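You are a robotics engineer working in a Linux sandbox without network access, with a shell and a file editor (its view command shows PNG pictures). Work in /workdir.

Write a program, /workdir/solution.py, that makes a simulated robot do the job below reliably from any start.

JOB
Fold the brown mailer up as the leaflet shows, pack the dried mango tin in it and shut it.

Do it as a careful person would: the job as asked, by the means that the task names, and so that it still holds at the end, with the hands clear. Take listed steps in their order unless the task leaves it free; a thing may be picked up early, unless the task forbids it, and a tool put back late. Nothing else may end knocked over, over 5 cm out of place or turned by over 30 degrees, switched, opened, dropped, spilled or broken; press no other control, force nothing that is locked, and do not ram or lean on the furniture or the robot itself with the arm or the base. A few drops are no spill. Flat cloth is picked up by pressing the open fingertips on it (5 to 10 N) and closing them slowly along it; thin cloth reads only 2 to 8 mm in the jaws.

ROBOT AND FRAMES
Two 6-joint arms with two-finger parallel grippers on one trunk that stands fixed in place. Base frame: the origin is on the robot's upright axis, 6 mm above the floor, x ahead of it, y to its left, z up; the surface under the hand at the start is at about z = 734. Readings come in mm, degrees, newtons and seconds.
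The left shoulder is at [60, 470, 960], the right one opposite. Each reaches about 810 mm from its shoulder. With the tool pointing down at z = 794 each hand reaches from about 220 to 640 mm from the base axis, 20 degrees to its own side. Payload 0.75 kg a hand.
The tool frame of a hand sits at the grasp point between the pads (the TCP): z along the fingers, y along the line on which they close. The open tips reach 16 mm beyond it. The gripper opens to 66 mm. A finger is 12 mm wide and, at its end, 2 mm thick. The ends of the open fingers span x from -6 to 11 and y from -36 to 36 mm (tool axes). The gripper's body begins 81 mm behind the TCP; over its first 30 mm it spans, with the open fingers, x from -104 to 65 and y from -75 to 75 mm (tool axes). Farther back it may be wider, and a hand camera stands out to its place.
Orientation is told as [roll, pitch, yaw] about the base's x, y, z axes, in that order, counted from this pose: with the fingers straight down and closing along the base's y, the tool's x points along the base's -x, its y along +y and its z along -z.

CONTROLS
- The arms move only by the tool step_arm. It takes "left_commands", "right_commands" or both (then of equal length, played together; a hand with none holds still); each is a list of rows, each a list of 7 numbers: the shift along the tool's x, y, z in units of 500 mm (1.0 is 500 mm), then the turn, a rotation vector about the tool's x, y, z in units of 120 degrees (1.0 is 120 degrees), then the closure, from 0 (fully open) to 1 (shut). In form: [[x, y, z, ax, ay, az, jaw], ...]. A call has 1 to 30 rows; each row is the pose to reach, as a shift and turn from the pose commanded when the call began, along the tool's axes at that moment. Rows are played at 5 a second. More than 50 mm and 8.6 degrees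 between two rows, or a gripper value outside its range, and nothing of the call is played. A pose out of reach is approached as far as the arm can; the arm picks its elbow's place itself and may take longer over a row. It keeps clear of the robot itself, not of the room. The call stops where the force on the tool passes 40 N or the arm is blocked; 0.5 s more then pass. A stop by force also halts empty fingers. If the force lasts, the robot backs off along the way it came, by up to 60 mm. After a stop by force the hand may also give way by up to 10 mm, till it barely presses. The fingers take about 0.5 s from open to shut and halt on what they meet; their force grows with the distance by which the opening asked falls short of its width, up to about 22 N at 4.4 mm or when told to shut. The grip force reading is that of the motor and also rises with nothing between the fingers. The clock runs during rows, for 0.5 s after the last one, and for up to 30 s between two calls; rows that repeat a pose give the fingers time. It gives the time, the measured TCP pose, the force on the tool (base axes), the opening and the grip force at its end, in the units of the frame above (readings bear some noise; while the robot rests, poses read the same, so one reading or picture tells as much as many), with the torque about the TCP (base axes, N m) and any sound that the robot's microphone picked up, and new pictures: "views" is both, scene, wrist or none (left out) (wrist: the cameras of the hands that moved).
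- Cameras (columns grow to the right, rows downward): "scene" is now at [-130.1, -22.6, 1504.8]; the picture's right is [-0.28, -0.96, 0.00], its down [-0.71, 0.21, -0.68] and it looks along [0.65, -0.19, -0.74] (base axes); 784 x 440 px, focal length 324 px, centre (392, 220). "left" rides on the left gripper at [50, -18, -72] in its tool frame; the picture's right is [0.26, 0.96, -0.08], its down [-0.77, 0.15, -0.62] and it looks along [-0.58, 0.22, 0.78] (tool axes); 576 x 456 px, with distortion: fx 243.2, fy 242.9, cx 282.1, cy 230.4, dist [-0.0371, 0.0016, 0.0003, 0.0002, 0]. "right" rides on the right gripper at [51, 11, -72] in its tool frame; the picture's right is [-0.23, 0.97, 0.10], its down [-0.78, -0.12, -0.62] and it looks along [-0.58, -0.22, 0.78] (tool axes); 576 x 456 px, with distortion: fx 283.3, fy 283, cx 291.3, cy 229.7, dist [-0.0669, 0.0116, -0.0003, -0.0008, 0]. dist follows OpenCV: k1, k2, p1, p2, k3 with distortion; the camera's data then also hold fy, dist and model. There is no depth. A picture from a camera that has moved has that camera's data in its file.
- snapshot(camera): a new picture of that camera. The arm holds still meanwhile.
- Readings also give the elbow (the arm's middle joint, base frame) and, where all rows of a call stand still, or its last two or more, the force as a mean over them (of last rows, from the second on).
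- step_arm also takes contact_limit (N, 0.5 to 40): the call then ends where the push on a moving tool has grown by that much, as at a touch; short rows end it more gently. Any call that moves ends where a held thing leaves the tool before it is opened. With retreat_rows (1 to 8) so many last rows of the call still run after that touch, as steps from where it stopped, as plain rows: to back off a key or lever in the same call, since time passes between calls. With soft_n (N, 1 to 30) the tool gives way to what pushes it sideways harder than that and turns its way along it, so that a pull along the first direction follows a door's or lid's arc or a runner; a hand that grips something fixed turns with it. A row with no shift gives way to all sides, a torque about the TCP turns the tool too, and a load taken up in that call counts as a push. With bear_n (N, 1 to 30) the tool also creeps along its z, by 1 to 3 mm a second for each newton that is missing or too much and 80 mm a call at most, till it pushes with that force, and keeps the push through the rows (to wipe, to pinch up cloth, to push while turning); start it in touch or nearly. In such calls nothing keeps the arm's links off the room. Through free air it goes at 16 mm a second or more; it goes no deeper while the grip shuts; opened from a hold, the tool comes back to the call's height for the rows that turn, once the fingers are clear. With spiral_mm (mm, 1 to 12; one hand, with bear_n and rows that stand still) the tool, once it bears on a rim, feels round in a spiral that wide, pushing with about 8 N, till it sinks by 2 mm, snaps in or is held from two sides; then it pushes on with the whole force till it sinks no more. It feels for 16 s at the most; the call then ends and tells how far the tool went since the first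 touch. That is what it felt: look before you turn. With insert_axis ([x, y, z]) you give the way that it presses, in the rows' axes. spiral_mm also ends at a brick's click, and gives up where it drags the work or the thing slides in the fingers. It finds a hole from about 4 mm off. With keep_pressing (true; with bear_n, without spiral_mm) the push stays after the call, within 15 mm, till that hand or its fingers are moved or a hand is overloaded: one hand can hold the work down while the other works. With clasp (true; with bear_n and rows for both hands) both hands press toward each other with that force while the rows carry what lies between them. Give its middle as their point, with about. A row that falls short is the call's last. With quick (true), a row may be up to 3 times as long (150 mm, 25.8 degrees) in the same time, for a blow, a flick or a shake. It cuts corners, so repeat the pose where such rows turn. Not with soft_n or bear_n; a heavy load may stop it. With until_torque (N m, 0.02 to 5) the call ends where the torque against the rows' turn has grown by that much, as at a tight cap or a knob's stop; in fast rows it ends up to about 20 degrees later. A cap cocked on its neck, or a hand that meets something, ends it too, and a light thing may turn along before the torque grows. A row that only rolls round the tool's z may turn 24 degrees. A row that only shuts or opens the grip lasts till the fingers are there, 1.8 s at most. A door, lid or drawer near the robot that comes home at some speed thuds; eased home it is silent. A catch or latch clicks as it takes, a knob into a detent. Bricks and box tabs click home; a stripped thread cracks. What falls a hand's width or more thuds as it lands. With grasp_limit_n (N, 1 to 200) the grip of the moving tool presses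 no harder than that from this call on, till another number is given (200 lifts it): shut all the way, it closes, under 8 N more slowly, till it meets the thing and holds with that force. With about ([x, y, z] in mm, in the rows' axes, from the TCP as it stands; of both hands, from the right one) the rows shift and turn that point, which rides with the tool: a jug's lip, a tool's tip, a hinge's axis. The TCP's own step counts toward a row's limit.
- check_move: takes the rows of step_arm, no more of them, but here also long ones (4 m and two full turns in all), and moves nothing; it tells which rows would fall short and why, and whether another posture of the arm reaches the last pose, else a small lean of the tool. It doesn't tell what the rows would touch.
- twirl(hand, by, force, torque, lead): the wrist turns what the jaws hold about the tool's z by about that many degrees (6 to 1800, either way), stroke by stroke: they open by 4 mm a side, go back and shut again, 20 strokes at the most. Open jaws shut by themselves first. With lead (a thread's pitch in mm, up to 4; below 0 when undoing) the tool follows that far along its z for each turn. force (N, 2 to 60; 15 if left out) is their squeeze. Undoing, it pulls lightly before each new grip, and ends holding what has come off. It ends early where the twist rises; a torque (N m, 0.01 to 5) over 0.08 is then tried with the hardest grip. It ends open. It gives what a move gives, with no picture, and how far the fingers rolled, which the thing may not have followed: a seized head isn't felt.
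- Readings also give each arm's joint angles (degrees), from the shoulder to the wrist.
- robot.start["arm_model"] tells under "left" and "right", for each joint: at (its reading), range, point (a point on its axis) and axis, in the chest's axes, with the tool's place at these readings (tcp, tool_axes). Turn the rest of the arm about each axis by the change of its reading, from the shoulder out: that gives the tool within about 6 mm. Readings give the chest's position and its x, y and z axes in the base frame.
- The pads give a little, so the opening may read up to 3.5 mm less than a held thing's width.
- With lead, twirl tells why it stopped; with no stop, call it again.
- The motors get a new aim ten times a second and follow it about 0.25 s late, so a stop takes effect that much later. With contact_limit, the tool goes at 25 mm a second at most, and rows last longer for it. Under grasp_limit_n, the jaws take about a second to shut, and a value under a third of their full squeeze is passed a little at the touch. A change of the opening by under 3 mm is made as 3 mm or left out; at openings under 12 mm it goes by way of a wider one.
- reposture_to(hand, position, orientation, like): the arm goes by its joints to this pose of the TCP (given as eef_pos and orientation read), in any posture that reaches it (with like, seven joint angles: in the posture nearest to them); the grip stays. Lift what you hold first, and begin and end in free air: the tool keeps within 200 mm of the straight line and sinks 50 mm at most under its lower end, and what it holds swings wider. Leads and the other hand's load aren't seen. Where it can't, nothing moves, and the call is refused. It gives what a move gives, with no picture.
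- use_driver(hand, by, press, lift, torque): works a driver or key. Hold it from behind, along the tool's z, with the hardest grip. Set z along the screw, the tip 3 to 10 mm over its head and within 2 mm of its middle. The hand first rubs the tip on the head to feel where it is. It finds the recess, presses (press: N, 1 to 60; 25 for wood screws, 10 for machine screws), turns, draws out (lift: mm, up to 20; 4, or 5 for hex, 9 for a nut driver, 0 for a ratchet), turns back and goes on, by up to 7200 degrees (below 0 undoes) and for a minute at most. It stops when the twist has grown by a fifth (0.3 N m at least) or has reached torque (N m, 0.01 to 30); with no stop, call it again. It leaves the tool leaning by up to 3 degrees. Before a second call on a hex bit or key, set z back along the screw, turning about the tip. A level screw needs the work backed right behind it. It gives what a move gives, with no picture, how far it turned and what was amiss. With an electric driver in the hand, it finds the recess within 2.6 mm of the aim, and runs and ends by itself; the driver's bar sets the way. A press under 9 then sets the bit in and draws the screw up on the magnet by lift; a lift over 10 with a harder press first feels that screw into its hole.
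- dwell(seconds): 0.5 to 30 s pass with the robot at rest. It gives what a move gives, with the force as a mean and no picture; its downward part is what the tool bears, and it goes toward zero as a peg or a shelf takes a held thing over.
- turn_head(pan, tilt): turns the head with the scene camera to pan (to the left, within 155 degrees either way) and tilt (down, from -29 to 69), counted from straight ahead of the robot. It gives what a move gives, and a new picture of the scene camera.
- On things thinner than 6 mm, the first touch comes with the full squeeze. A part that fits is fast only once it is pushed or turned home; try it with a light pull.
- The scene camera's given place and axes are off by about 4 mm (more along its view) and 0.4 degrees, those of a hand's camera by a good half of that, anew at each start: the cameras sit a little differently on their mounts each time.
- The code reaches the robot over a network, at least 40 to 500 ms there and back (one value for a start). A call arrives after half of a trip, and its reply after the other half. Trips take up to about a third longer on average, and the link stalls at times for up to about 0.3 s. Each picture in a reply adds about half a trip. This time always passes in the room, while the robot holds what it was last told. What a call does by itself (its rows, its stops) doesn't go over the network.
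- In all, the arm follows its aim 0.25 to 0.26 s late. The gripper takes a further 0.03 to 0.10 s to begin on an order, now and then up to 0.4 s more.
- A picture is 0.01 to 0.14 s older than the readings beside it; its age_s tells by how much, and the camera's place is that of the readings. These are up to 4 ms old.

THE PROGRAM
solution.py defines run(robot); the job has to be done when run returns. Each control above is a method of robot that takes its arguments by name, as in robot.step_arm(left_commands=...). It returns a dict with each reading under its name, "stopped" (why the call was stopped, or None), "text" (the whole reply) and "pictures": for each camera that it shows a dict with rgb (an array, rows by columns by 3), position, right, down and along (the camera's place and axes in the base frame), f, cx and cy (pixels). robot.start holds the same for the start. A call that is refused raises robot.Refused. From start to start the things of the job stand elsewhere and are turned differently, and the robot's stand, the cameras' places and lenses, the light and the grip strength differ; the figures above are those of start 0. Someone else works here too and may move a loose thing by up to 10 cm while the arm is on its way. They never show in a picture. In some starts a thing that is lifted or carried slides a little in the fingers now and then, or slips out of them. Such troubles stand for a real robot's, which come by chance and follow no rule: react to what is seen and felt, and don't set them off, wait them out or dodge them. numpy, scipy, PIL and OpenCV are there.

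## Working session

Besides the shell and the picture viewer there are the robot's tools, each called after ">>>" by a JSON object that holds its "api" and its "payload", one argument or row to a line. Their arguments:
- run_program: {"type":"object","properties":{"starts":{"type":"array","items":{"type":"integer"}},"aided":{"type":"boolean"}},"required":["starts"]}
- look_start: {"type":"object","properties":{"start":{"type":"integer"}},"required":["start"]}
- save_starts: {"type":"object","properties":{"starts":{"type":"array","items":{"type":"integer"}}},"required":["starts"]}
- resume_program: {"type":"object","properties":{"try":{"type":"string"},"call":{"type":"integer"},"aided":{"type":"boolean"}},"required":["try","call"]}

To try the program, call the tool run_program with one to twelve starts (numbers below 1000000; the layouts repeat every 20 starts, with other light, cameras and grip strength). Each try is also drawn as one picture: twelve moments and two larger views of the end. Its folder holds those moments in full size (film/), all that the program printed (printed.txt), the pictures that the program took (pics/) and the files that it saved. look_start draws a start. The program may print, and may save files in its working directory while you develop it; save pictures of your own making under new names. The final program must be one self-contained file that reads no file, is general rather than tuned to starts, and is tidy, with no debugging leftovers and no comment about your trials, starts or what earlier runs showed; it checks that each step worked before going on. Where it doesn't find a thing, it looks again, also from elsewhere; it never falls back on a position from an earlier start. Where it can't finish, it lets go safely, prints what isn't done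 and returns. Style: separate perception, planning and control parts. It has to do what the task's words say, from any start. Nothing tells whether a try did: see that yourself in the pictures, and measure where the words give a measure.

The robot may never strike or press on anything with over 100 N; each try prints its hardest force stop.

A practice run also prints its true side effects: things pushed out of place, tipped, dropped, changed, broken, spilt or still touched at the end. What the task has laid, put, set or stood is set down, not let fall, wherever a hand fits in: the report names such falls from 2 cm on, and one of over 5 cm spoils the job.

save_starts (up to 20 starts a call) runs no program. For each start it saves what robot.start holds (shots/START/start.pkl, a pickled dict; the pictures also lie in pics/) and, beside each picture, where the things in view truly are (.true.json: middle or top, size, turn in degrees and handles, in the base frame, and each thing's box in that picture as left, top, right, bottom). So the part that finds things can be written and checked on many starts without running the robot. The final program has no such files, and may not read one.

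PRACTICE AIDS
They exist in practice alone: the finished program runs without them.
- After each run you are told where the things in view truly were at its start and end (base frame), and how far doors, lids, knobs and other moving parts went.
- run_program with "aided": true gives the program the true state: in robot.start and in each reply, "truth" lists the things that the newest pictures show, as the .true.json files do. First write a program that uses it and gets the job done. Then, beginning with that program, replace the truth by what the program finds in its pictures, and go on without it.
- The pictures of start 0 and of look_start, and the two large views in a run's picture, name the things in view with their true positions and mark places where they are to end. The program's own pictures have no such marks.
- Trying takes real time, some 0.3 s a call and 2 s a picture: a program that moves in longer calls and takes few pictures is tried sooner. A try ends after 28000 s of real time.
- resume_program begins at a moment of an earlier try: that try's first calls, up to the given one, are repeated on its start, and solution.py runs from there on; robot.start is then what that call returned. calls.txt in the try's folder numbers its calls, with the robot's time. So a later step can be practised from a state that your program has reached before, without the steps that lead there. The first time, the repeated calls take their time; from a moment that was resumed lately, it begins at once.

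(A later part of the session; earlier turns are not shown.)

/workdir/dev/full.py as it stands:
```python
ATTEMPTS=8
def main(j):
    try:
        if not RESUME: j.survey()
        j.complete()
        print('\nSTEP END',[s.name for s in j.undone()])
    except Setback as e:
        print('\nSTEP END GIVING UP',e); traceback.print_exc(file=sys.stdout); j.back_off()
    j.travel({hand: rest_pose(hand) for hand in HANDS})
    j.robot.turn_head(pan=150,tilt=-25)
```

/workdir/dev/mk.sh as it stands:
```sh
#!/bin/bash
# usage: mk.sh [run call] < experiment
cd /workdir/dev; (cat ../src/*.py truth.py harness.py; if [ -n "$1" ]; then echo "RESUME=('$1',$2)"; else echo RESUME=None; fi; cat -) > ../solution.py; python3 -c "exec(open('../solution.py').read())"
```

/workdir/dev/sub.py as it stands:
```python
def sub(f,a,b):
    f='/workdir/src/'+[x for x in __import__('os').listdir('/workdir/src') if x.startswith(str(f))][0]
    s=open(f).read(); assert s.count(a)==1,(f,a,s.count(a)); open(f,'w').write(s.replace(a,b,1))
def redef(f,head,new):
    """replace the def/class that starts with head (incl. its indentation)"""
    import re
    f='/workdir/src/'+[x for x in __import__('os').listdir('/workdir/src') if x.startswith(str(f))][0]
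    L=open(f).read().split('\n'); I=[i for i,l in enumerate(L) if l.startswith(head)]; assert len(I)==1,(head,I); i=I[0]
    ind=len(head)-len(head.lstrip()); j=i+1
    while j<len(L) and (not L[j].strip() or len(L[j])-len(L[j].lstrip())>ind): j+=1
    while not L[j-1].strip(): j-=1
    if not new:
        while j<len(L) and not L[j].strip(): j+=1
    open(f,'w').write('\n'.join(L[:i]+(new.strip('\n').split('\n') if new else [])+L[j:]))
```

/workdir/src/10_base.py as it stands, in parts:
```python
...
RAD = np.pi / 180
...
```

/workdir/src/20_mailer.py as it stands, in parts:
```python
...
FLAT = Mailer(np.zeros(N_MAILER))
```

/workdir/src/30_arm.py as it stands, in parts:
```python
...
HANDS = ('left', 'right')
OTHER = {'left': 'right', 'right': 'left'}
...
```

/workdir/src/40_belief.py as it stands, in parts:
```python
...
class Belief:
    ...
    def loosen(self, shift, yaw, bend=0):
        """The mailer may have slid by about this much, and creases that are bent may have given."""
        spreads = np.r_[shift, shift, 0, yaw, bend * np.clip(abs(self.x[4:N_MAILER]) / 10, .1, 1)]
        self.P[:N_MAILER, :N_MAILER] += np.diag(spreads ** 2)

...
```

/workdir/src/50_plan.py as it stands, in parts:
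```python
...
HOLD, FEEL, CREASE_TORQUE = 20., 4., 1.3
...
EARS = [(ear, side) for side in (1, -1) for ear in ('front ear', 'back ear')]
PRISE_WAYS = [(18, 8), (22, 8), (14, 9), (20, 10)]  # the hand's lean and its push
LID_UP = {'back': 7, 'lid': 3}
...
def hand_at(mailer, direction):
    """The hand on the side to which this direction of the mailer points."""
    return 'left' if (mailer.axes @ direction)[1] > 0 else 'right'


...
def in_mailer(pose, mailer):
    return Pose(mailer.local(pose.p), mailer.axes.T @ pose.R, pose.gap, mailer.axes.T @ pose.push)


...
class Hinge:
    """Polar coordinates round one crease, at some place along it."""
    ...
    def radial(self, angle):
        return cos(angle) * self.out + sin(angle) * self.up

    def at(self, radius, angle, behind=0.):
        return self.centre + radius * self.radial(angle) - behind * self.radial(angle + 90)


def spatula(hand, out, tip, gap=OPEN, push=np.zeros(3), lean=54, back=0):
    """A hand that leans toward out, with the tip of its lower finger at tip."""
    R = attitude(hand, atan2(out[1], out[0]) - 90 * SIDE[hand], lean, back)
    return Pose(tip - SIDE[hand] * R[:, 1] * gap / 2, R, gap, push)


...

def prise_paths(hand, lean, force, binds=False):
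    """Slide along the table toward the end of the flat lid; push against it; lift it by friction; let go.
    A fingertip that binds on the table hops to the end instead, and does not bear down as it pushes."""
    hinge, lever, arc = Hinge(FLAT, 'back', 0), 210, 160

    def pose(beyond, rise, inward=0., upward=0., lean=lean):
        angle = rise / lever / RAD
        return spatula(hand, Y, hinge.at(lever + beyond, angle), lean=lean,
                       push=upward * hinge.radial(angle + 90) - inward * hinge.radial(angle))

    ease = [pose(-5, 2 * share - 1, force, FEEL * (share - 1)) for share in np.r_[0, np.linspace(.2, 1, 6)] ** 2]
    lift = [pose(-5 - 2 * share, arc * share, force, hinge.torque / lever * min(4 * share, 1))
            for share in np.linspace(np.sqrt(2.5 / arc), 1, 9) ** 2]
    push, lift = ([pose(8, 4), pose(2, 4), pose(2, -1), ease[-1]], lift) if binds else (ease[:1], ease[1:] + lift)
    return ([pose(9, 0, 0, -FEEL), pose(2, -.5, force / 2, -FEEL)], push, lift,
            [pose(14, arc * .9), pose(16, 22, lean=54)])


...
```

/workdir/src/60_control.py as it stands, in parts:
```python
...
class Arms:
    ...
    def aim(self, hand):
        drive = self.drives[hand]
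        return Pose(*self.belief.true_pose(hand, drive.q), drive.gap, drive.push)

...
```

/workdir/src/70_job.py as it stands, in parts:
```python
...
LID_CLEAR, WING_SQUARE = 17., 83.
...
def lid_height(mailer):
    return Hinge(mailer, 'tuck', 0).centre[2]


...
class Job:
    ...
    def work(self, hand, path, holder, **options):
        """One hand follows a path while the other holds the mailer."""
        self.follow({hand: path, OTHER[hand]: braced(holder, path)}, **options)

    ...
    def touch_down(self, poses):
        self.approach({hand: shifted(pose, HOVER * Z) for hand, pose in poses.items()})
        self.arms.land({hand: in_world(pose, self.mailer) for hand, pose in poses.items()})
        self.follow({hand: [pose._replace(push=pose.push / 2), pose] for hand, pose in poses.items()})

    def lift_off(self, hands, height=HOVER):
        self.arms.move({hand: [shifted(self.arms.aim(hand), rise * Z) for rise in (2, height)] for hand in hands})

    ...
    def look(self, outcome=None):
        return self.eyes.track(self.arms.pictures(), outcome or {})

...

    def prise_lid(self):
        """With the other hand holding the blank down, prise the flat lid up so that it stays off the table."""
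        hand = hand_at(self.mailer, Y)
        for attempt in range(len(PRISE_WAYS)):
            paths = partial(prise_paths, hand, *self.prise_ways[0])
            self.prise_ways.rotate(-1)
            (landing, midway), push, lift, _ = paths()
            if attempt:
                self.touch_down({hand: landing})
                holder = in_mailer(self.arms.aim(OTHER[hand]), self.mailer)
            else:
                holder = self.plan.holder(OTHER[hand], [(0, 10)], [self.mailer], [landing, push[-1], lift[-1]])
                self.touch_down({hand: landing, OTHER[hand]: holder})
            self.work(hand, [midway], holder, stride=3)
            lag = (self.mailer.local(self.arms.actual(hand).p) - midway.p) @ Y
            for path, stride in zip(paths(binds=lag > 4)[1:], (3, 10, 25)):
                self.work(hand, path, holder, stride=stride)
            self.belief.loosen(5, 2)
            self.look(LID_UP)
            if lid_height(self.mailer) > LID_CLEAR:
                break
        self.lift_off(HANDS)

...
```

```bash
cd /workdir && cat > /tmp/e.py <<'E'
exec(open('/workdir/dev/sub.py').read())
redef('50','def prise_paths','''
def prise_paths(hand, lean, force, bearing):
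    """From a touch on the table, on which a sliding fingertip binds, hop to the end of the flat lid and push
    against it; lift it by friction; let go."""
    hinge, lever, arc = Hinge(FLAT, 'back', 0), 210, 160

    def pose(beyond, rise, inward=0., upward=0., lean=lean):
        angle = rise / lever / RAD
        return spatula(hand, Y, hinge.at(lever + beyond, angle), lean=lean,
                       push=upward * hinge.radial(angle + 90) - inward * hinge.radial(angle))

    def pushing(share):
        return pose(-5, 1 - 2 * share, force, -FEEL * share)

    hop = [pose(9, 0, 0, -FEEL), pose(8, 4), pose(3.5, 4), pose(3.5, -1), pushing(bearing), pushing(1)]
    lift = [pushing(1 - share) for share in np.linspace(.2, 1, 6) ** 2]
    lift += [pose(-5 - 2 * share, arc * share, force, hinge.torque / lever * min(4 * share, 1))
             for share in np.linspace(np.sqrt(2.5 / arc), 1, 9) ** 2]
    return hop, lift, [pose(14, arc * .9), pose(16, 22, lean=54)]
''')
sub('50',"PRISE_WAYS = [(18, 8), (22, 8), (14, 9), (20, 10)]  # the hand's lean and its push","PRISE_WAYS = [(18, 8, .2), (22, 8, 0), (14, 9, .6), (20, 10, 1)]  # the hand's lean, its push, how much it bears down")
redef('70','    def prise_lid','''
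    def prise_lid(self):
        """With the other hand holding the blank down, prise the flat lid up so that it stays off the table."""
        hand = hand_at(self.mailer, Y)
        for attempt in range(len(PRISE_WAYS)):
            (landing, *hop), lift, leave = prise_paths(hand, *self.prise_ways[0])
            self.prise_ways.rotate(-1)
            if attempt:
                self.touch_down({hand: landing})
                holder = in_mailer(self.arms.aim(OTHER[hand]), self.mailer)
            else:
                holder = self.plan.holder(OTHER[hand], [(0, 10)], [self.mailer], [landing, hop[-1], lift[-1]])
                self.touch_down({hand: landing, OTHER[hand]: holder})
            for path, stride in ((hop, 3), (lift, 10), (leave, 25)):
                self.work(hand, path, holder, stride=stride)
            self.belief.loosen(5, 2)
            self.look(LID_UP)
            if lid_height(self.mailer) > LID_CLEAR:
                break
        self.lift_off(HANDS)
''')
E
python3 /tmp/e.py && dev/mk.sh < dev/full.py; awk 'length>120' src/*.py; cat dev/brief.py
```

```text
# brief.py K : per run only the steps with trouble or repeats
import sys,glob,re,collections
for d in sorted(glob.glob('/workdir/runs/*'))[-int(sys.argv[1]):]:
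    steps=[];tail=[];seen=collections.Counter()
    for l in open(d+'/printed.txt'):
        if l.startswith('STEP END'): tail.append(' END '+l[9:80].strip())
        elif l.startswith('STEP'):
            w=l.split(); nm=''.join(x[:3].capitalize() for x in w[3:] if x not in('the','to','and','in','off','over'))[:9]; seen[nm]+=1
            steps.append([' '+w[1]+nm]+(['*'] if seen[nm]>(3 if nm[:3] in('Lay','Mak') else 1) else []))
        elif l.startswith('Trying'): (steps[-1] if steps else tail).append('[FAIL '+(l.split(': ',1)[1] if steps else l).strip().replace('the ','')[:75]+']')
        elif 'LOOK FAILED' in l: steps[-1].append('[LOOK]')
        elif 'thud' in l or 'left the tool' in l or 'passed its limit' in l: steps[-1].append('['+l.strip()[:60]+']')
        elif 'WRONG' in l:
            w=[x for x in l.split('WRONG')[1].split() if not re.match(r'[ti][-+]',x)]
            if w: steps[-1].append('[WRONG '+' '.join(w)+']')
        elif 'Error' in l or '.Setback' in l or l.startswith(('Giving','Not done','The mailer is')): tail.append(' || '+l.strip()[:200])
    print('==',d.split('/')[-1],''.join(''.join(s) for s in steps if len(s)>1),*tail)
```

>>> {"api": "run_program", "payload": {
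  "starts": [1038,1020,1021,1022,1023,1024,1025,1026,1027,1028,1029,1058],
  "aided": true
}}

```text
start 1038: the program ran to its end; ended at 952 s after 288 calls; force stops 0; side effects: none; picture: runs/140_start1038/film.png
truly, at the start (base frame, mm): brown mailer middle [350.0, 138.0, 750.0], turned 52.0 degrees; dried mango tin middle [417.0, -92.0, 766.0], turned 171.0 degrees; brown mailer inside top [346.0, 140.0, 752.0], turned 52.0 degrees; brown mailer left front ear middle [345.0, -1.0, 750.0], turned to -0.0 degrees (shut 90.0, open 0.0); brown mailer right back ear middle [354.0, 277.0, 750.0], turned to 0.0 degrees (shut 90.0, open 0.0); brown mailer left wall top middle [259.0, 22.0, 750.0], turned to 0.0 degrees (shut 90.0, open 0.0); brown mailer left outer wall middle [278.0, 45.0, 750.0], turned to -0.0 degrees (shut 90.0, open 0.0); brown mailer left inner wall middle [241.0, -2.0, 750.0], turned to 0.0 degrees (shut 90.0, open 0.0); brown mailer right outer wall middle [422.0, 231.0, 750.0], turned to -0.0 degrees (shut 90.0, open 0.0); brown mailer right wall top middle [440.0, 254.0, 750.0], turned to 0.0 degrees (shut 90.0, open 0.0); brown mailer right lid wing middle [279.0, 317.0, 750.0], turned to 0.0 degrees (shut 90.0, open 0.0); brown mailer back wall middle [284.0, 189.0, 750.0], turned to -0.0 degrees (shut 90.0, open 0.0); brown mailer right inner wall middle [458.0, 277.0, 750.0], turned to 0.0 degrees (shut 90.0, open 0.0); brown mailer front wall middle [415.0, 87.0, 750.0], turned to 0.0 degrees (shut 90.0, open 0.0); brown mailer lid middle [220.0, 239.0, 750.0], turned to -0.0 degrees (shut 90.0, open 0.0); brown mailer right front ear middle [483.0, 176.0, 750.0], turned to -0.0 degrees (shut 90.0, open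 0.0)
truly, at the end (base frame, mm): brown mailer left wall top middle [385.0, 91.0, 803.0], turned to 91.6 degrees (shut 90.0, open 0.0); brown mailer right wall top middle [383.0, -84.0, 803.0], turned to 91.6 degrees (shut 90.0, open 0.0); brown mailer left outer wall middle [385.0, 95.0, 777.0], turned to 89.5 degrees (shut 90.0, open 0.0); brown mailer left inner wall middle [385.0, 88.0, 777.0], turned to 87.7 degrees (shut 90.0, open 0.0); brown mailer left lid wing middle [385.0, 83.0, 782.0], turned to 90.7 degrees (shut 90.0, open 0.0); brown mailer right outer wall middle [383.0, -87.0, 777.0], turned to 89.5 degrees (shut 90.0, open 0.0); brown mailer right inner wall middle [383.0, -80.0, 777.0], turned to 87.6 degrees (shut 90.0, open 0.0); brown mailer right lid wing middle [384.0, -76.0, 782.0], turned to 88.8 degrees (shut 90.0, open 0.0); brown mailer front wall middle [327.0, 4.0, 777.0], turned to 89.3 degrees (shut 90.0, open 0.0); brown mailer lid middle [385.0, 4.0, 801.0], turned to 91.5 degrees (shut 90.0, open 0.0); brown mailer tuck flap middle [330.0, 4.0, 776.0], turned to 88.0 degrees (shut 90.0, open 0.0)
truly, parts that move: brown mailer left front ear turns from 90 (shut) to 0 (open) degrees: -0 at the start, -29.3 to 171.2 on the way, 89.5 at the end; brown mailer right back ear turns from 90 (shut) to 0 (open) degrees: 0 at the start, -25.6 to 166.1 on the way, 89.5 at the end; brown mailer left wall top turns from 90 (shut) to 0 (open) degrees: 0 at the start, 0 to 94.1 on the way, 91.6 at the end; brown mailer left outer wall turns from 90 (shut) to 0 (open) degrees: -0 at the start, -0 to 90.5 on the way, 89.5 at the end; brown mailer left inner wall turns from 90 (shut) to 0 (open) degrees: 0 at the start, 0 to 108.8 on the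 way, 87.7 at the end; brown mailer right outer wall turns from 90 (shut) to 0 (open) degrees: -0 at the start, -0 to 90.5 on the way, 89.5 at the end; brown mailer right wall top turns from 90 (shut) to 0 (open) degrees: 0 at the start, 0 to 94.2 on the way, 91.6 at the end; brown mailer right lid wing turns from 90 (shut) to 0 (open) degrees: 0 at the start, 0 to 160.8 on the way, 88.8 at the end

start 1020: the program ran to its end; ended at 884 s after 272 calls; force stops 0; side effects: none; picture: runs/140_start1020/film.png
truly, at the start (base frame, mm): brown mailer middle [366.0, 130.0, 743.0], turned 48.0 degrees; dried mango tin middle [428.0, -286.0, 758.0], turned -156.0 degrees; brown mailer inside top [363.0, 133.0, 744.0], turned 48.0 degrees; brown mailer back wall middle [304.0, 185.0, 743.0], turned to -0.0 degrees (shut 90.0, open 0.0); brown mailer left back ear middle [230.0, 101.0, 743.0], turned to 0.0 degrees (shut 90.0, open 0.0); brown mailer left outer wall middle [287.0, 42.0, 743.0], turned to -0.0 degrees (shut 90.0, open 0.0); brown mailer front wall middle [427.0, 75.0, 743.0], turned to 0.0 degrees (shut 90.0, open 0.0); brown mailer lid middle [243.0, 240.0, 743.0], turned to -0.0 degrees (shut 90.0, open 0.0); brown mailer left wall top middle [267.0, 20.0, 743.0], turned to 0.0 degrees (shut 90.0, open 0.0); brown mailer right back ear middle [380.0, 268.0, 743.0], turned to 0.0 degrees (shut 90.0, open 0.0); brown mailer right outer wall middle [444.0, 217.0, 743.0], turned to -0.0 degrees (shut 90.0, open 0.0); brown mailer left lid wing middle [176.0, 167.0, 743.0], turned to 0.0 degrees (shut 90.0, open 0.0); brown mailer left front ear middle [351.0, -8.0, 743.0], turned to -0.0 degrees (shut 90.0, open 0.0); brown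 mailer left inner wall middle [247.0, -2.0, 743.0], turned to 0.0 degrees (shut 90.0, open 0.0); brown mailer right wall top middle [464.0, 240.0, 743.0], turned to 0.0 degrees (shut 90.0, open 0.0); brown mailer right lid wing middle [308.0, 314.0, 743.0], turned to 0.0 degrees (shut 90.0, open 0.0)
truly, at the end (base frame, mm): brown mailer right wall top middle [416.0, -89.0, 796.0], turned to 92.9 degrees (shut 90.0, open 0.0); brown mailer left wall top middle [414.0, 87.0, 796.0], turned to 91.5 degrees (shut 90.0, open 0.0); brown mailer right outer wall middle [416.0, -92.0, 769.0], turned to 89.5 degrees (shut 90.0, open 0.0); brown mailer right inner wall middle [416.0, -85.0, 769.0], turned to 86.3 degrees (shut 90.0, open 0.0); brown mailer right lid wing middle [416.0, -81.0, 774.0], turned to 88.8 degrees (shut 90.0, open 0.0); brown mailer left outer wall middle [414.0, 90.0, 769.0], turned to 89.5 degrees (shut 90.0, open 0.0); brown mailer left inner wall middle [414.0, 83.0, 770.0], turned to 87.7 degrees (shut 90.0, open 0.0); brown mailer left lid wing middle [414.0, 79.0, 774.0], turned to 88.8 degrees (shut 90.0, open 0.0); brown mailer front wall middle [358.0, -1.0, 769.0], turned to 89.2 degrees (shut 90.0, open 0.0); brown mailer tuck flap middle [361.0, -1.0, 768.0], turned to 88.3 degrees (shut 90.0, open 0.0); brown mailer lid middle [416.0, -1.0, 793.0], turned to 91.2 degrees (shut 90.0, open 0.0)
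truly, parts that move: brown mailer back wall turns from 90 (shut) to 0 (open) degrees: -0 at the start, -0 to 146.3 on the way, 91.2 at the end; brown mailer left back ear turns from 90 (shut) to 0 (open) degrees: 0 at the start, -21.8 to 166.2 on the way, 89.5 at the end; brown mailer left outer wall turns from 90 (shut) to 0 (open) degrees: -0 at the start, -0 to 90.5 on the way, 89.5 at the end; brown mailer front wall turns from 90 (shut) to 0 (open) degrees: 0 at the start, -0.1 to 149.8 on the way, 89.2 at the end; brown mailer lid turns from 90 (shut) to 0 (open) degrees: -0 at the start, -32.8 to 91.2 on the way, 91.2 at the end; brown mailer left wall top turns from 90 (shut) to 0 (open) degrees: 0 at the start, 0 to 94.1 on the way, 91.5 at the end; brown mailer right back ear turns from 90 (shut) to 0 (open) degrees: 0 at the start, -21.8 to 168.9 on the way, 89.5 at the end; brown mailer right outer wall turns from 90 (shut) to 0 (open) degrees: -0 at the start, -0 to 90.5 on the way, 89.5 at the end

start 1021: the program ran to its end; ended at 866 s after 269 calls; force stops 0; side effects: none; picture: runs/140_start1021/film.png
truly, at the start (base frame, mm): brown mailer middle [432.0, 305.0, 751.0], turned 150.0 degrees; dried mango tin middle [296.0, -53.0, 767.0], turned -97.0 degrees; brown mailer inside top [430.0, 302.0, 753.0], turned 150.0 degrees; brown mailer tuck flap middle [312.0, 95.0, 751.0], turned to -0.0 degrees (shut 90.0, open 0.0); brown mailer lid middle [351.0, 162.0, 751.0], turned to -0.0 degrees (shut 90.0, open 0.0); brown mailer left lid wing middle [436.0, 112.0, 751.0], turned to 0.0 degrees (shut 90.0, open 0.0); brown mailer right lid wing middle [264.0, 210.0, 751.0], turned to 0.0 degrees (shut 90.0, open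 0.0); brown mailer right front ear middle [375.0, 432.0, 751.0], turned to -0.0 degrees (shut 90.0, open 0.0); brown mailer right inner wall middle [278.0, 393.0, 751.0], turned to -0.0 degrees (shut 90.0, open 0.0); brown mailer right wall top middle [304.0, 378.0, 751.0], turned to -0.0 degrees (shut 90.0, open 0.0); brown mailer right outer wall middle [330.0, 363.0, 751.0], turned to -0.0 degrees (shut 90.0, open 0.0); brown mailer back wall middle [391.0, 233.0, 751.0], turned to -0.0 degrees (shut 90.0, open 0.0); brown mailer left back ear middle [489.0, 179.0, 751.0], turned to 0.0 degrees (shut 90.0, open 0.0); brown mailer right back ear middle [294.0, 290.0, 751.0], turned to 0.0 degrees (shut 90.0, open 0.0); brown mailer front wall middle [473.0, 377.0, 751.0], turned to 0.0 degrees (shut 90.0, open 0.0); brown mailer left outer wall middle [534.0, 247.0, 751.0], turned to -0.0 degrees (shut 90.0, open 0.0)
truly, at the end (base frame, mm): brown mailer left wall top middle [406.0, 94.0, 804.0], turned to 91.5 degrees (shut 90.0, open 0.0); brown mailer right wall top middle [402.0, -81.0, 804.0], turned to 92.8 degrees (shut 90.0, open 0.0); brown mailer left outer wall middle [406.0, 97.0, 778.0], turned to 89.5 degrees (shut 90.0, open 0.0); brown mailer left inner wall middle [406.0, 90.0, 778.0], turned to 87.8 degrees (shut 90.0, open 0.0); brown mailer left lid wing middle [406.0, 86.0, 783.0], turned to 89.3 degrees (shut 90.0, open 0.0); brown mailer right outer wall middle [402.0, -85.0, 778.0], turned to 89.5 degrees (shut 90.0, open 0.0); brown mailer right inner wall middle [402.0, -77.0, 778.0], turned to 86.4 degrees (shut 90.0, open 0.0); brown mailer right lid wing middle [402.0, -73.0, 783.0], turned to 89.2 degrees (shut 90.0, open 0.0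); brown mailer front wall middle [347.0, 8.0, 777.0], turned to 89.3 degrees (shut 90.0, open 0.0); brown mailer tuck flap middle [350.0, 8.0, 776.0], turned to 88.0 degrees (shut 90.0, open 0.0); brown mailer lid middle [405.0, 6.0, 802.0], turned to 91.5 degrees (shut 90.0, open 0.0)
truly, parts that move: brown mailer tuck flap turns from 90 (shut) to 0 (open) degrees: -0 at the start, -0.1 to 129.7 on the way, 88 at the end; brown mailer lid turns from 90 (shut) to 0 (open) degrees: -0 at the start, -28 to 91.5 on the way, 91.5 at the end; brown mailer left lid wing turns from 90 (shut) to 0 (open) degrees: 0 at the start, -2.4 to 172 on the way, 89.3 at the end; brown mailer right lid wing turns from 90 (shut) to 0 (open) degrees: 0 at the start, 0 to 172 on the way, 89.2 at the end; brown mailer right front ear turns from 90 (shut) to 0 (open) degrees: -0 at the start, -28.1 to 171.4 on the way, 89.5 at the end; brown mailer right inner wall turns from 90 (shut) to 0 (open) degrees: -0 at the start, -0.1 to 100.4 on the way, 86.4 at the end; brown mailer right wall top turns from 90 (shut) to 0 (open) degrees: -0 at the start, -0.1 to 97.4 on the way, 92.8 at the end; brown mailer right outer wall turns from 90 (shut) to 0 (open) degrees: -0 at the start, -0 to 90.5 on the way, 89.5 at the end

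start 1022: the program ran to its end; ended at 884 s after 264 calls; force stops 0; side effects: none; picture: runs/140_start1022/film.png
truly, at the start (base frame, mm): brown mailer middle [327.0, 132.0, 745.0], turned -92.0 degrees; dried mango tin middle [304.0, -140.0, 761.0], turned 36.0 degrees; brown mailer inside top [331.0, 131.0, 747.0], turned -92.0 degrees; brown mailer right inner wall middle [320.0, -45.0, 745.0], turned to 0.0 degrees (shut 90.0, open 0.0); brown mailer right wall top middle [321.0, -16.0, 745.0], turned to 0.0 degrees (shut 90.0, open 0.0); brown mailer right outer wall middle [322.0, 14.0, 745.0], turned to -0.0 degrees (shut 90.0, open 0.0); brown mailer right back ear middle [404.0, 17.0, 745.0], turned to 0.0 degrees (shut 90.0, open 0.0); brown mailer right front ear middle [241.0, 23.0, 745.0], turned to -0.0 degrees (shut 90.0, open 0.0); brown mailer right lid wing middle [489.0, 27.0, 745.0], turned to 0.0 degrees (shut 90.0, open 0.0); brown mailer back wall middle [410.0, 129.0, 745.0], turned to -0.0 degrees (shut 90.0, open 0.0); brown mailer left outer wall middle [331.0, 249.0, 745.0], turned to -0.0 degrees (shut 90.0, open 0.0); brown mailer left wall top middle [332.0, 279.0, 745.0], turned to 0.0 degrees (shut 90.0, open 0.0); brown mailer front wall middle [244.0, 135.0, 745.0], turned to 0.0 degrees (shut 90.0, open 0.0); brown mailer left inner wall middle [333.0, 308.0, 745.0], turned to 0.0 degrees (shut 90.0, open 0.0); brown mailer left back ear middle [412.0, 241.0, 745.0], turned to 0.0 degrees (shut 90.0, open 0.0); brown mailer left front ear middle [249.0, 247.0, 745.0], turned to -0.0 degrees (shut 90.0, open 0.0)
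truly, at the end (base frame, mm): brown mailer right wall top middle [419.0, -93.0, 798.0], turned to 92.8 degrees (shut 90.0, open 0.0); brown mailer left wall top middle [405.0, 82.0, 798.0], turned to 91.8 degrees (shut 90.0, open 0.0); brown mailer left outer wall middle [404.0, 85.0, 772.0], turned to 89.5 degrees (shut 90.0, open 0.0); brown mailer right outer wall middle [420.0, -96.0, 772.0], turned to 89.5 degrees (shut 90.0, open 0.0); brown mailer right lid wing middle [419.0, -85.0, 777.0], turned to 88.8 degrees (shut 90.0, open 0.0); brown mailer right inner wall middle [419.0, -89.0, 772.0], turned to 86.5 degrees (shut 90.0, open 0.0); brown mailer left inner wall middle [405.0, 78.0, 772.0], turned to 87.4 degrees (shut 90.0, open 0.0); brown mailer left lid wing middle [405.0, 74.0, 777.0], turned to 88.8 degrees (shut 90.0, open 0.0); brown mailer front wall middle [355.0, -10.0, 772.0], turned to 89.0 degrees (shut 90.0, open 0.0); brown mailer tuck flap middle [358.0, -10.0, 771.0], turned to 88.5 degrees (shut 90.0, open 0.0); brown mailer lid middle [412.0, -6.0, 796.0], turned to 91.0 degrees (shut 90.0, open 0.0)
truly, parts that move: brown mailer right inner wall turns from 90 (shut) to 0 (open) degrees: 0 at the start, 0 to 109.5 on the way, 86.5 at the end; brown mailer right wall top turns from 90 (shut) to 0 (open) degrees: 0 at the start, 0 to 94.1 on the way, 92.8 at the end; brown mailer right outer wall turns from 90 (shut) to 0 (open) degrees: -0 at the start, -0 to 90.5 on the way, 89.5 at the end; brown mailer right back ear turns from 90 (shut) to 0 (open) degrees: 0 at the start, -18.1 to 165.1 on the way, 89.5 at the end; brown mailer right front ear turns from 90 (shut) to 0 (open) degrees: -0 at the start, -32.7 to 171.4 on the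 way, 89.5 at the end; brown mailer right lid wing turns from 90 (shut) to 0 (open) degrees: 0 at the start, 0 to 171.8 on the way, 88.8 at the end; brown mailer back wall turns from 90 (shut) to 0 (open) degrees: -0 at the start, -0.5 to 144.8 on the way, 91.4 at the end; brown mailer left outer wall turns from 90 (shut) to 0 (open) degrees: -0 at the start, -0 to 90.5 on the way, 89.5 at the end

start 1023: the program ran to its end; ended at 805 s after 257 calls; force stops 0; side effects: none; picture: runs/140_start1023/film.png
truly, at the start (base frame, mm): brown mailer middle [368.0, 124.0, 746.0], turned 42.0 degrees; dried mango tin middle [508.0, -125.0, 761.0], turned -83.0 degrees; brown mailer inside top [365.0, 127.0, 747.0], turned 42.0 degrees; brown mailer back wall middle [313.0, 187.0, 746.0], turned to -0.0 degrees (shut 90.0, open 0.0); brown mailer right back ear middle [398.0, 260.0, 746.0], turned to 0.0 degrees (shut 90.0, open 0.0); brown mailer left front ear middle [338.0, -11.0, 746.0], turned to -0.0 degrees (shut 90.0, open 0.0); brown mailer right outer wall middle [456.0, 202.0, 746.0], turned to -0.0 degrees (shut 90.0, open 0.0); brown mailer right lid wing middle [332.0, 314.0, 746.0], turned to 0.0 degrees (shut 90.0, open 0.0); brown mailer lid middle [259.0, 247.0, 746.0], turned to -0.0 degrees (shut 90.0, open 0.0); brown mailer right wall top middle [478.0, 222.0, 746.0], turned to 0.0 degrees (shut 90.0, open 0.0); brown mailer left inner wall middle [236.0, 7.0, 746.0], turned to 0.0 degrees (shut 90.0, open 0.0); brown mailer left wall top middle [258.0, 27.0, 746.0], turned to 0.0 degrees (shut 90.0, open 0.0); brown mailer right inner wall middle [500.0, 241.0, 746.0], turned to 0.0 degrees (shut 90.0, open 0.0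); brown mailer left outer wall middle [280.0, 46.0, 746.0], turned to -0.0 degrees (shut 90.0, open 0.0); brown mailer front wall middle [423.0, 62.0, 746.0], turned to 0.0 degrees (shut 90.0, open 0.0); brown mailer left back ear middle [230.0, 111.0, 746.0], turned to 0.0 degrees (shut 90.0, open 0.0)
truly, at the end (base frame, mm): brown mailer right wall top middle [401.0, -90.0, 799.0], turned to 92.7 degrees (shut 90.0, open 0.0); brown mailer left wall top middle [388.0, 85.0, 799.0], turned to 91.4 degrees (shut 90.0, open 0.0); brown mailer right outer wall middle [402.0, -93.0, 773.0], turned to 89.5 degrees (shut 90.0, open 0.0); brown mailer left outer wall middle [388.0, 89.0, 773.0], turned to 89.5 degrees (shut 90.0, open 0.0); brown mailer right inner wall middle [401.0, -86.0, 772.0], turned to 86.5 degrees (shut 90.0, open 0.0); brown mailer right lid wing middle [401.0, -82.0, 777.0], turned to 88.8 degrees (shut 90.0, open 0.0); brown mailer left inner wall middle [388.0, 81.0, 773.0], turned to 87.9 degrees (shut 90.0, open 0.0); brown mailer left lid wing middle [389.0, 78.0, 777.0], turned to 88.8 degrees (shut 90.0, open 0.0); brown mailer front wall middle [338.0, -6.0, 772.0], turned to 89.2 degrees (shut 90.0, open 0.0); brown mailer tuck flap middle [341.0, -6.0, 771.0], turned to 88.3 degrees (shut 90.0, open 0.0); brown mailer lid middle [395.0, -2.0, 796.0], turned to 91.2 degrees (shut 90.0, open 0.0)
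truly, parts that move: brown mailer back wall turns from 90 (shut) to 0 (open) degrees: -0 at the start, -0 to 146.9 on the way, 91.2 at the end; brown mailer right back ear turns from 90 (shut) to 0 (open) degrees: 0 at the start, -23.5 to 166.1 on the way, 89.5 at the end; brown mailer left front ear turns from 90 (shut) to 0 (open) degrees: -0 at the start, -30.6 to 172 on the way, 89.5 at the end; brown mailer right outer wall turns from 90 (shut) to 0 (open) degrees: -0 at the start, -0 to 90.5 on the way, 89.5 at the end; brown mailer right lid wing turns from 90 (shut) to 0 (open) degrees: 0 at the start, 0 to 167.9 on the way, 88.8 at the end; brown mailer lid turns from 90 (shut) to 0 (open) degrees: -0 at the start, -33.3 to 91.2 on the way, 91.2 at the end; brown mailer right wall top turns from 90 (shut) to 0 (open) degrees: 0 at the start, 0 to 97.6 on the way, 92.7 at the end; brown mailer left inner wall turns from 90 (shut) to 0 (open) degrees: 0 at the start, 0 to 109.4 on the way, 87.9 at the end

start 1024: the program ran to its end; ended at 828 s after 258 calls; force stops 0; side effects: none; picture: runs/140_start1024/film.png
truly, at the start (base frame, mm): brown mailer middle [394.0, -13.0, 740.0], turned -46.0 degrees; dried mango tin middle [306.0, -250.0, 755.0], turned 32.0 degrees; brown mailer inside top [396.0, -11.0, 741.0], turned -46.0 degrees; brown mailer left front ear middle [257.0, 10.0, 740.0], turned to -0.0 degrees (shut 90.0, open 0.0); brown mailer left outer wall middle [311.0, 71.0, 740.0], turned to -0.0 degrees (shut 90.0, open 0.0); brown mailer left wall top middle [291.0, 92.0, 740.0], turned to 0.0 degrees (shut 90.0, open 0.0); brown mailer left inner wall middle [270.0, 113.0, 740.0], turned to 0.0 degrees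 (shut 90.0, open 0.0); brown mailer right front ear middle [414.0, -151.0, 740.0], turned to -0.0 degrees (shut 90.0, open 0.0); brown mailer front wall middle [334.0, -71.0, 740.0], turned to 0.0 degrees (shut 90.0, open 0.0); brown mailer left back ear middle [374.0, 124.0, 740.0], turned to 0.0 degrees (shut 90.0, open 0.0); brown mailer right inner wall middle [517.0, -140.0, 740.0], turned to 0.0 degrees (shut 90.0, open 0.0); brown mailer right wall top middle [497.0, -119.0, 740.0], turned to 0.0 degrees (shut 90.0, open 0.0); brown mailer back wall middle [453.0, 45.0, 740.0], turned to -0.0 degrees (shut 90.0, open 0.0); brown mailer right outer wall middle [476.0, -97.0, 740.0], turned to -0.0 degrees (shut 90.0, open 0.0); brown mailer left lid wing middle [443.0, 173.0, 740.0], turned to 0.0 degrees (shut 90.0, open 0.0); brown mailer lid middle [511.0, 102.0, 740.0], turned to -0.0 degrees (shut 90.0, open 0.0)
truly, at the end (base frame, mm): brown mailer left wall top middle [400.0, 89.0, 793.0], turned to 91.4 degrees (shut 90.0, open 0.0); brown mailer right wall top middle [402.0, -87.0, 793.0], turned to 92.9 degrees (shut 90.0, open 0.0); brown mailer left outer wall middle [400.0, 92.0, 766.0], turned to 89.5 degrees (shut 90.0, open 0.0); brown mailer right outer wall middle [402.0, -90.0, 766.0], turned to 89.5 degrees (shut 90.0, open 0.0); brown mailer left inner wall middle [400.0, 85.0, 767.0], turned to 87.8 degrees (shut 90.0, open 0.0); brown mailer left lid wing middle [400.0, 81.0, 771.0], turned to 88.8 degrees (shut 90.0, open 0.0); brown mailer right inner wall middle [402.0, -83.0, 766.0], turned to 86.3 degrees (shut 90.0, open 0.0); brown mailer right lid wing middle [402.0, -79.0, 771.0], turned to 88.8 degrees (shut 90.0, open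 0.0); brown mailer front wall middle [344.0, 0.0, 766.0], turned to 89.3 degrees (shut 90.0, open 0.0); brown mailer tuck flap middle [347.0, 0.0, 765.0], turned to 88.0 degrees (shut 90.0, open 0.0); brown mailer lid middle [401.0, 1.0, 790.0], turned to 91.5 degrees (shut 90.0, open 0.0)
truly, parts that move: brown mailer left front ear turns from 90 (shut) to 0 (open) degrees: -0 at the start, -31.8 to 172 on the way, 89.5 at the end; brown mailer left outer wall turns from 90 (shut) to 0 (open) degrees: -0 at the start, -0 to 90.5 on the way, 89.5 at the end; brown mailer left wall top turns from 90 (shut) to 0 (open) degrees: 0 at the start, 0 to 94.2 on the way, 91.4 at the end; brown mailer left inner wall turns from 90 (shut) to 0 (open) degrees: 0 at the start, 0 to 108.6 on the way, 87.8 at the end; brown mailer right front ear turns from 90 (shut) to 0 (open) degrees: -0 at the start, -31.8 to 172 on the way, 89.5 at the end; brown mailer front wall turns from 90 (shut) to 0 (open) degrees: 0 at the start, 0 to 150.2 on the way, 89.3 at the end; brown mailer left back ear turns from 90 (shut) to 0 (open) degrees: 0 at the start, -25.1 to 164.4 on the way, 89.5 at the end; brown mailer right inner wall turns from 90 (shut) to 0 (open) degrees: 0 at the start, 0 to 100.6 on the way, 86.3 at the end

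start 1025: the program ran to its end; ended at 942 s after 266 calls; force stops 0; side effects: none; picture: runs/140_start1025/film.png
truly, at the start (base frame, mm): brown mailer middle [418.0, 52.0, 733.0], turned -65.0 degrees; dried mango tin middle [303.0, -177.0, 748.0], turned -92.0 degrees; brown mailer inside top [422.0, 54.0, 734.0], turned -65.0 degrees; brown mailer left front ear middle [296.0, 118.0, 733.0], turned to -0.0 degrees (shut 90.0, open 0.0); brown mailer left outer wall middle [368.0, 158.0, 733.0], turned to -0.0 degrees (shut 90.0, open 0.0); brown mailer left wall top middle [355.0, 185.0, 733.0], turned to -0.0 degrees (shut 90.0, open 0.0); brown mailer left inner wall middle [342.0, 212.0, 733.0], turned to -0.0 degrees (shut 90.0, open 0.0); brown mailer left back ear middle [444.0, 188.0, 733.0], turned to 0.0 degrees (shut 90.0, open 0.0); brown mailer front wall middle [343.0, 17.0, 733.0], turned to 0.0 degrees (shut 90.0, open 0.0); brown mailer back wall middle [493.0, 88.0, 733.0], turned to -0.0 degrees (shut 90.0, open 0.0); brown mailer right front ear middle [392.0, -84.0, 733.0], turned to -0.0 degrees (shut 90.0, open 0.0); brown mailer left lid wing middle [525.0, 212.0, 733.0], turned to 0.0 degrees (shut 90.0, open 0.0); brown mailer lid middle [567.0, 123.0, 733.0], turned to -0.0 degrees (shut 90.0, open 0.0); brown mailer right outer wall middle [468.0, -54.0, 733.0], turned to -0.0 degrees (shut 90.0, open 0.0); brown mailer right wall top middle [481.0, -81.0, 733.0], turned to 0.0 degrees (shut 90.0, open 0.0); brown mailer right inner wall middle [494.0, -108.0, 733.0], turned to 0.0 degrees (shut 90.0, open 0.0)
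truly, at the end (base frame, mm): brown mailer left wall top middle [393.0, 116.0, 786.0], turned to 91.5 degrees (shut 90.0, open 0.0); brown mailer left outer wall middle [393.0, 119.0, 760.0], turned to 89.5 degrees (shut 90.0, open 0.0); brown mailer left lid wing middle [393.0, 108.0, 764.0], turned to 88.8 degrees (shut 90.0, open 0.0); brown mailer left inner wall middle [393.0, 112.0, 760.0], turned to 87.7 degrees (shut 90.0, open 0.0); brown mailer right wall top middle [379.0, -59.0, 786.0], turned to 92.8 degrees (shut 90.0, open 0.0); brown mailer right outer wall middle [378.0, -62.0, 760.0], turned to 89.5 degrees (shut 90.0, open 0.0); brown mailer front wall middle [329.0, 33.0, 759.0], turned to 89.3 degrees (shut 90.0, open 0.0); brown mailer right inner wall middle [379.0, -55.0, 759.0], turned to 86.4 degrees (shut 90.0, open 0.0); brown mailer tuck flap middle [332.0, 33.0, 758.0], turned to 88.0 degrees (shut 90.0, open 0.0); brown mailer right lid wing middle [380.0, -51.0, 764.0], turned to 88.8 degrees (shut 90.0, open 0.0); brown mailer lid middle [387.0, 28.0, 783.0], turned to 91.5 degrees (shut 90.0, open 0.0); leaflet middle [667.0, -323.0, 864.0], turned -133.0 degrees; brown mailer back wall middle [442.0, 24.0, 759.0], turned to 90.9 degrees (shut 90.0, open 0.0)
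truly, parts that move: brown mailer left front ear turns from 90 (shut) to 0 (open) degrees: -0 at the start, -30.3 to 169.8 on the way, 89.5 at the end; brown mailer left outer wall turns from 90 (shut) to 0 (open) degrees: -0 at the start, -0.1 to 90.5 on the way, 89.5 at the end; brown mailer left wall top turns from 90 (shut) to 0 (open) degrees: -0 at the start, -0 to 94.1 on the way, 91.5 at the end; brown mailer left inner wall turns from 90 (shut) to 0 (open) degrees: -0 at the start, -0 to 107.7 on the way, 87.7 at the end; brown mailer left back ear turns from 90 (shut) to 0 (open) degrees: 0 at the start, -26.2 to 167.1 on the way, 89.5 at the end; brown mailer front wall turns from 90 (shut) to 0 (open) degrees: 0 at the start, 0 to 149.6 on the way, 89.3 at the end; brown mailer back wall turns from 90 (shut) to 0 (open) degrees: -0 at the start, -0.5 to 148 on the way, 90.9 at the end; brown mailer right front ear turns from 90 (shut) to 0 (open) degrees: -0 at the start, -30.3 to 172 on the way, 89.5 at the end

start 1026: the program ran to its end; ended at 850 s after 258 calls; force stops 0; side effects: none; picture: runs/140_start1026/film.png
truly, at the start (base frame, mm): brown mailer middle [338.0, 115.0, 732.0], turned -112.0 degrees; dried mango tin middle [489.0, -259.0, 748.0], turned 120.0 degrees; brown mailer inside top [341.0, 113.0, 734.0], turned -112.0 degrees; brown mailer left outer wall middle [381.0, 224.0, 732.0], turned to -0.0 degrees (shut 90.0, open 0.0); brown mailer left wall top middle [392.0, 252.0, 732.0], turned to 0.0 degrees (shut 90.0, open 0.0); brown mailer left front ear middle [303.0, 249.0, 732.0], turned to -0.0 degrees (shut 90.0, open 0.0); brown mailer left inner wall middle [402.0, 279.0, 732.0],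 turned to 0.0 degrees (shut 90.0, open 0.0); brown mailer left back ear middle [455.0, 189.0, 732.0], turned to 0.0 degrees (shut 90.0, open 0.0); brown mailer front wall middle [261.0, 145.0, 732.0], turned to 0.0 degrees (shut 90.0, open 0.0); brown mailer right back ear middle [372.0, -20.0, 732.0], turned to 0.0 degrees (shut 90.0, open 0.0); brown mailer back wall middle [415.0, 84.0, 732.0], turned to -0.0 degrees (shut 90.0, open 0.0); brown mailer right lid wing middle [455.0, -38.0, 732.0], turned to 0.0 degrees (shut 90.0, open 0.0); brown mailer right inner wall middle [273.0, -50.0, 732.0], turned to 0.0 degrees (shut 90.0, open 0.0); brown mailer right wall top middle [284.0, -22.0, 732.0], turned to 0.0 degrees (shut 90.0, open 0.0); brown mailer left lid wing middle [528.0, 146.0, 732.0], turned to 0.0 degrees (shut 90.0, open 0.0); brown mailer right outer wall middle [294.0, 6.0, 732.0], turned to -0.0 degrees (shut 90.0, open 0.0)
truly, at the end (base frame, mm): brown mailer left wall top middle [368.0, 93.0, 785.0], turned to 91.8 degrees (shut 90.0, open 0.0); brown mailer right wall top middle [369.0, -83.0, 785.0], turned to 92.9 degrees (shut 90.0, open 0.0); brown mailer left outer wall middle [368.0, 96.0, 759.0], turned to 89.5 degrees (shut 90.0, open 0.0); brown mailer left inner wall middle [368.0, 89.0, 759.0], turned to 87.5 degrees (shut 90.0, open 0.0); brown mailer left lid wing middle [368.0, 85.0, 764.0], turned to 88.8 degrees (shut 90.0, open 0.0); brown mailer right outer wall middle [369.0, -86.0, 759.0], turned to 89.5 degrees (shut 90.0, open 0.0); brown mailer right inner wall middle [369.0, -79.0, 759.0], turned to 86.3 degrees (shut 90.0, open 0.0); brown mailer right lid wing middle [369.0, -75.0, 764.0], turned to 88.8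 degrees (shut 90.0, open 0.0); brown mailer lid middle [369.0, 5.0, 783.0], turned to 91.1 degrees (shut 90.0, open 0.0); brown mailer front wall middle [312.0, 4.0, 758.0], turned to 89.2 degrees (shut 90.0, open 0.0); brown mailer tuck flap middle [315.0, 4.0, 758.0], turned to 88.4 degrees (shut 90.0, open 0.0)
truly, parts that move: brown mailer left outer wall turns from 90 (shut) to 0 (open) degrees: -0 at the start, -0 to 90.5 on the way, 89.5 at the end; brown mailer left wall top turns from 90 (shut) to 0 (open) degrees: 0 at the start, 0 to 94.1 on the way, 91.8 at the end; brown mailer left front ear turns from 90 (shut) to 0 (open) degrees: -0 at the start, -29.3 to 172 on the way, 89.5 at the end; brown mailer left inner wall turns from 90 (shut) to 0 (open) degrees: 0 at the start, 0 to 106.1 on the way, 87.5 at the end; brown mailer left back ear turns from 90 (shut) to 0 (open) degrees: 0 at the start, -17 to 169.6 on the way, 89.5 at the end; brown mailer front wall turns from 90 (shut) to 0 (open) degrees: 0 at the start, 0 to 149.7 on the way, 89.2 at the end; brown mailer right back ear turns from 90 (shut) to 0 (open) degrees: 0 at the start, -17 to 168.2 on the way, 89.5 at the end; brown mailer back wall turns from 90 (shut) to 0 (open) degrees: -0 at the start, -0.5 to 144.6 on the way, 91.3 at the end

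start 1027: the program ran to its end; ended at 1028 s after 298 calls; force stops 0; side effects: none; picture: runs/140_start1027/film.png
truly, at the start (base frame, mm): brown mailer middle [455.0, -21.0, 748.0], turned -146.0 degrees; dried mango tin middle [403.0, -338.0, 763.0], turned -154.0 degrees; brown mailer inside top [457.0, -25.0, 749.0], turned -146.0 degrees; brown mailer right lid wing middle [467.0, -214.0, 748.0], turned to 0.0 degrees (shut 90.0, open 0.0); brown mailer right back ear middle [408.0, -152.0, 748.0], turned to 0.0 degrees (shut 90.0, open 0.0); brown mailer right front ear middle [316.0, -17.0, 748.0], turned to -0.0 degrees (shut 90.0, open 0.0); brown mailer tuck flap middle [591.0, -221.0, 748.0], turned to -0.0 degrees (shut 90.0, open 0.0); brown mailer lid middle [548.0, -157.0, 748.0], turned to -0.0 degrees (shut 90.0, open 0.0); leaflet middle [718.0, -334.0, 879.0], turned -136.0 degrees; brown mailer front wall middle [408.0, 47.0, 748.0], turned to 0.0 degrees (shut 90.0, open 0.0); brown mailer right outer wall middle [358.0, -87.0, 748.0], turned to -0.0 degrees (shut 90.0, open 0.0); brown mailer right wall top middle [333.0, -104.0, 748.0], turned to 0.0 degrees (shut 90.0, open 0.0); brown mailer back wall middle [502.0, -90.0, 748.0], turned to -0.0 degrees (shut 90.0, open 0.0); brown mailer right inner wall middle [309.0, -121.0, 748.0], turned to 0.0 degrees (shut 90.0, open 0.0); brown mailer left lid wing middle [630.0, -102.0, 748.0], turned to 0.0 degrees (shut 90.0, open 0.0); brown mailer left front ear middle [501.0, 110.0, 748.0], turned to -0.0 degrees (shut 90.0, open 0.0)
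truly, at the end (base frame, mm): brown mailer right wall top middle [431.0, -116.0, 801.0], turned to 92.7 degrees (shut 90.0, open 0.0); brown mailer right outer wall middle [431.0, -119.0, 775.0], turned to 89.5 degrees (shut 90.0, open 0.0); brown mailer right lid wing middle [432.0, -108.0, 779.0], turned to 88.8 degrees (shut 90.0, open 0.0); brown mailer right inner wall middle [431.0, -112.0, 774.0], turned to 86.5 degrees (shut 90.0, open 0.0); brown mailer left wall top middle [431.0, 59.0, 801.0], turned to 91.1 degrees (shut 90.0, open 0.0); brown mailer left outer wall middle [431.0, 63.0, 775.0], turned to 89.5 degrees (shut 90.0, open 0.0); brown mailer front wall middle [375.0, -28.0, 774.0], turned to 89.2 degrees (shut 90.0, open 0.0); brown mailer tuck flap middle [378.0, -28.0, 773.0], turned to 88.3 degrees (shut 90.0, open 0.0); brown mailer left inner wall middle [431.0, 56.0, 775.0], turned to 88.1 degrees (shut 90.0, open 0.0); brown mailer left lid wing middle [432.0, 52.0, 779.0], turned to 88.8 degrees (shut 90.0, open 0.0); brown mailer lid middle [432.0, -28.0, 798.0], turned to 91.2 degrees (shut 90.0, open 0.0)
truly, parts that move: brown mailer right lid wing turns from 90 (shut) to 0 (open) degrees: 0 at the start, 0 to 169.4 on the way, 88.8 at the end; brown mailer right back ear turns from 90 (shut) to 0 (open) degrees: 0 at the start, -18.8 to 169 on the way, 89.5 at the end; brown mailer right front ear turns from 90 (shut) to 0 (open) degrees: -0 at the start, -36.2 to 171 on the way, 89.5 at the end; brown mailer tuck flap turns from 90 (shut) to 0 (open) degrees: -0 at the start, -0 to 133.2 on the way, 88.3 at the end; brown mailer lid turns from 90 (shut) to 0 (open) degrees: -0 at the start, -31.2 to 91.2 on the way, 91.2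 at the end; brown mailer front wall turns from 90 (shut) to 0 (open) degrees: 0 at the start, 0 to 151.4 on the way, 89.2 at the end; brown mailer right outer wall turns from 90 (shut) to 0 (open) degrees: -0 at the start, -0 to 90.5 on the way, 89.5 at the end; brown mailer right wall top turns from 90 (shut) to 0 (open) degrees: 0 at the start, -0.2 to 94.1 on the way, 92.7 at the end

start 1028: the program ran to its end; ended at 1073 s after 342 calls; force stops 0; side effects: none; picture: runs/140_start1028/film.png
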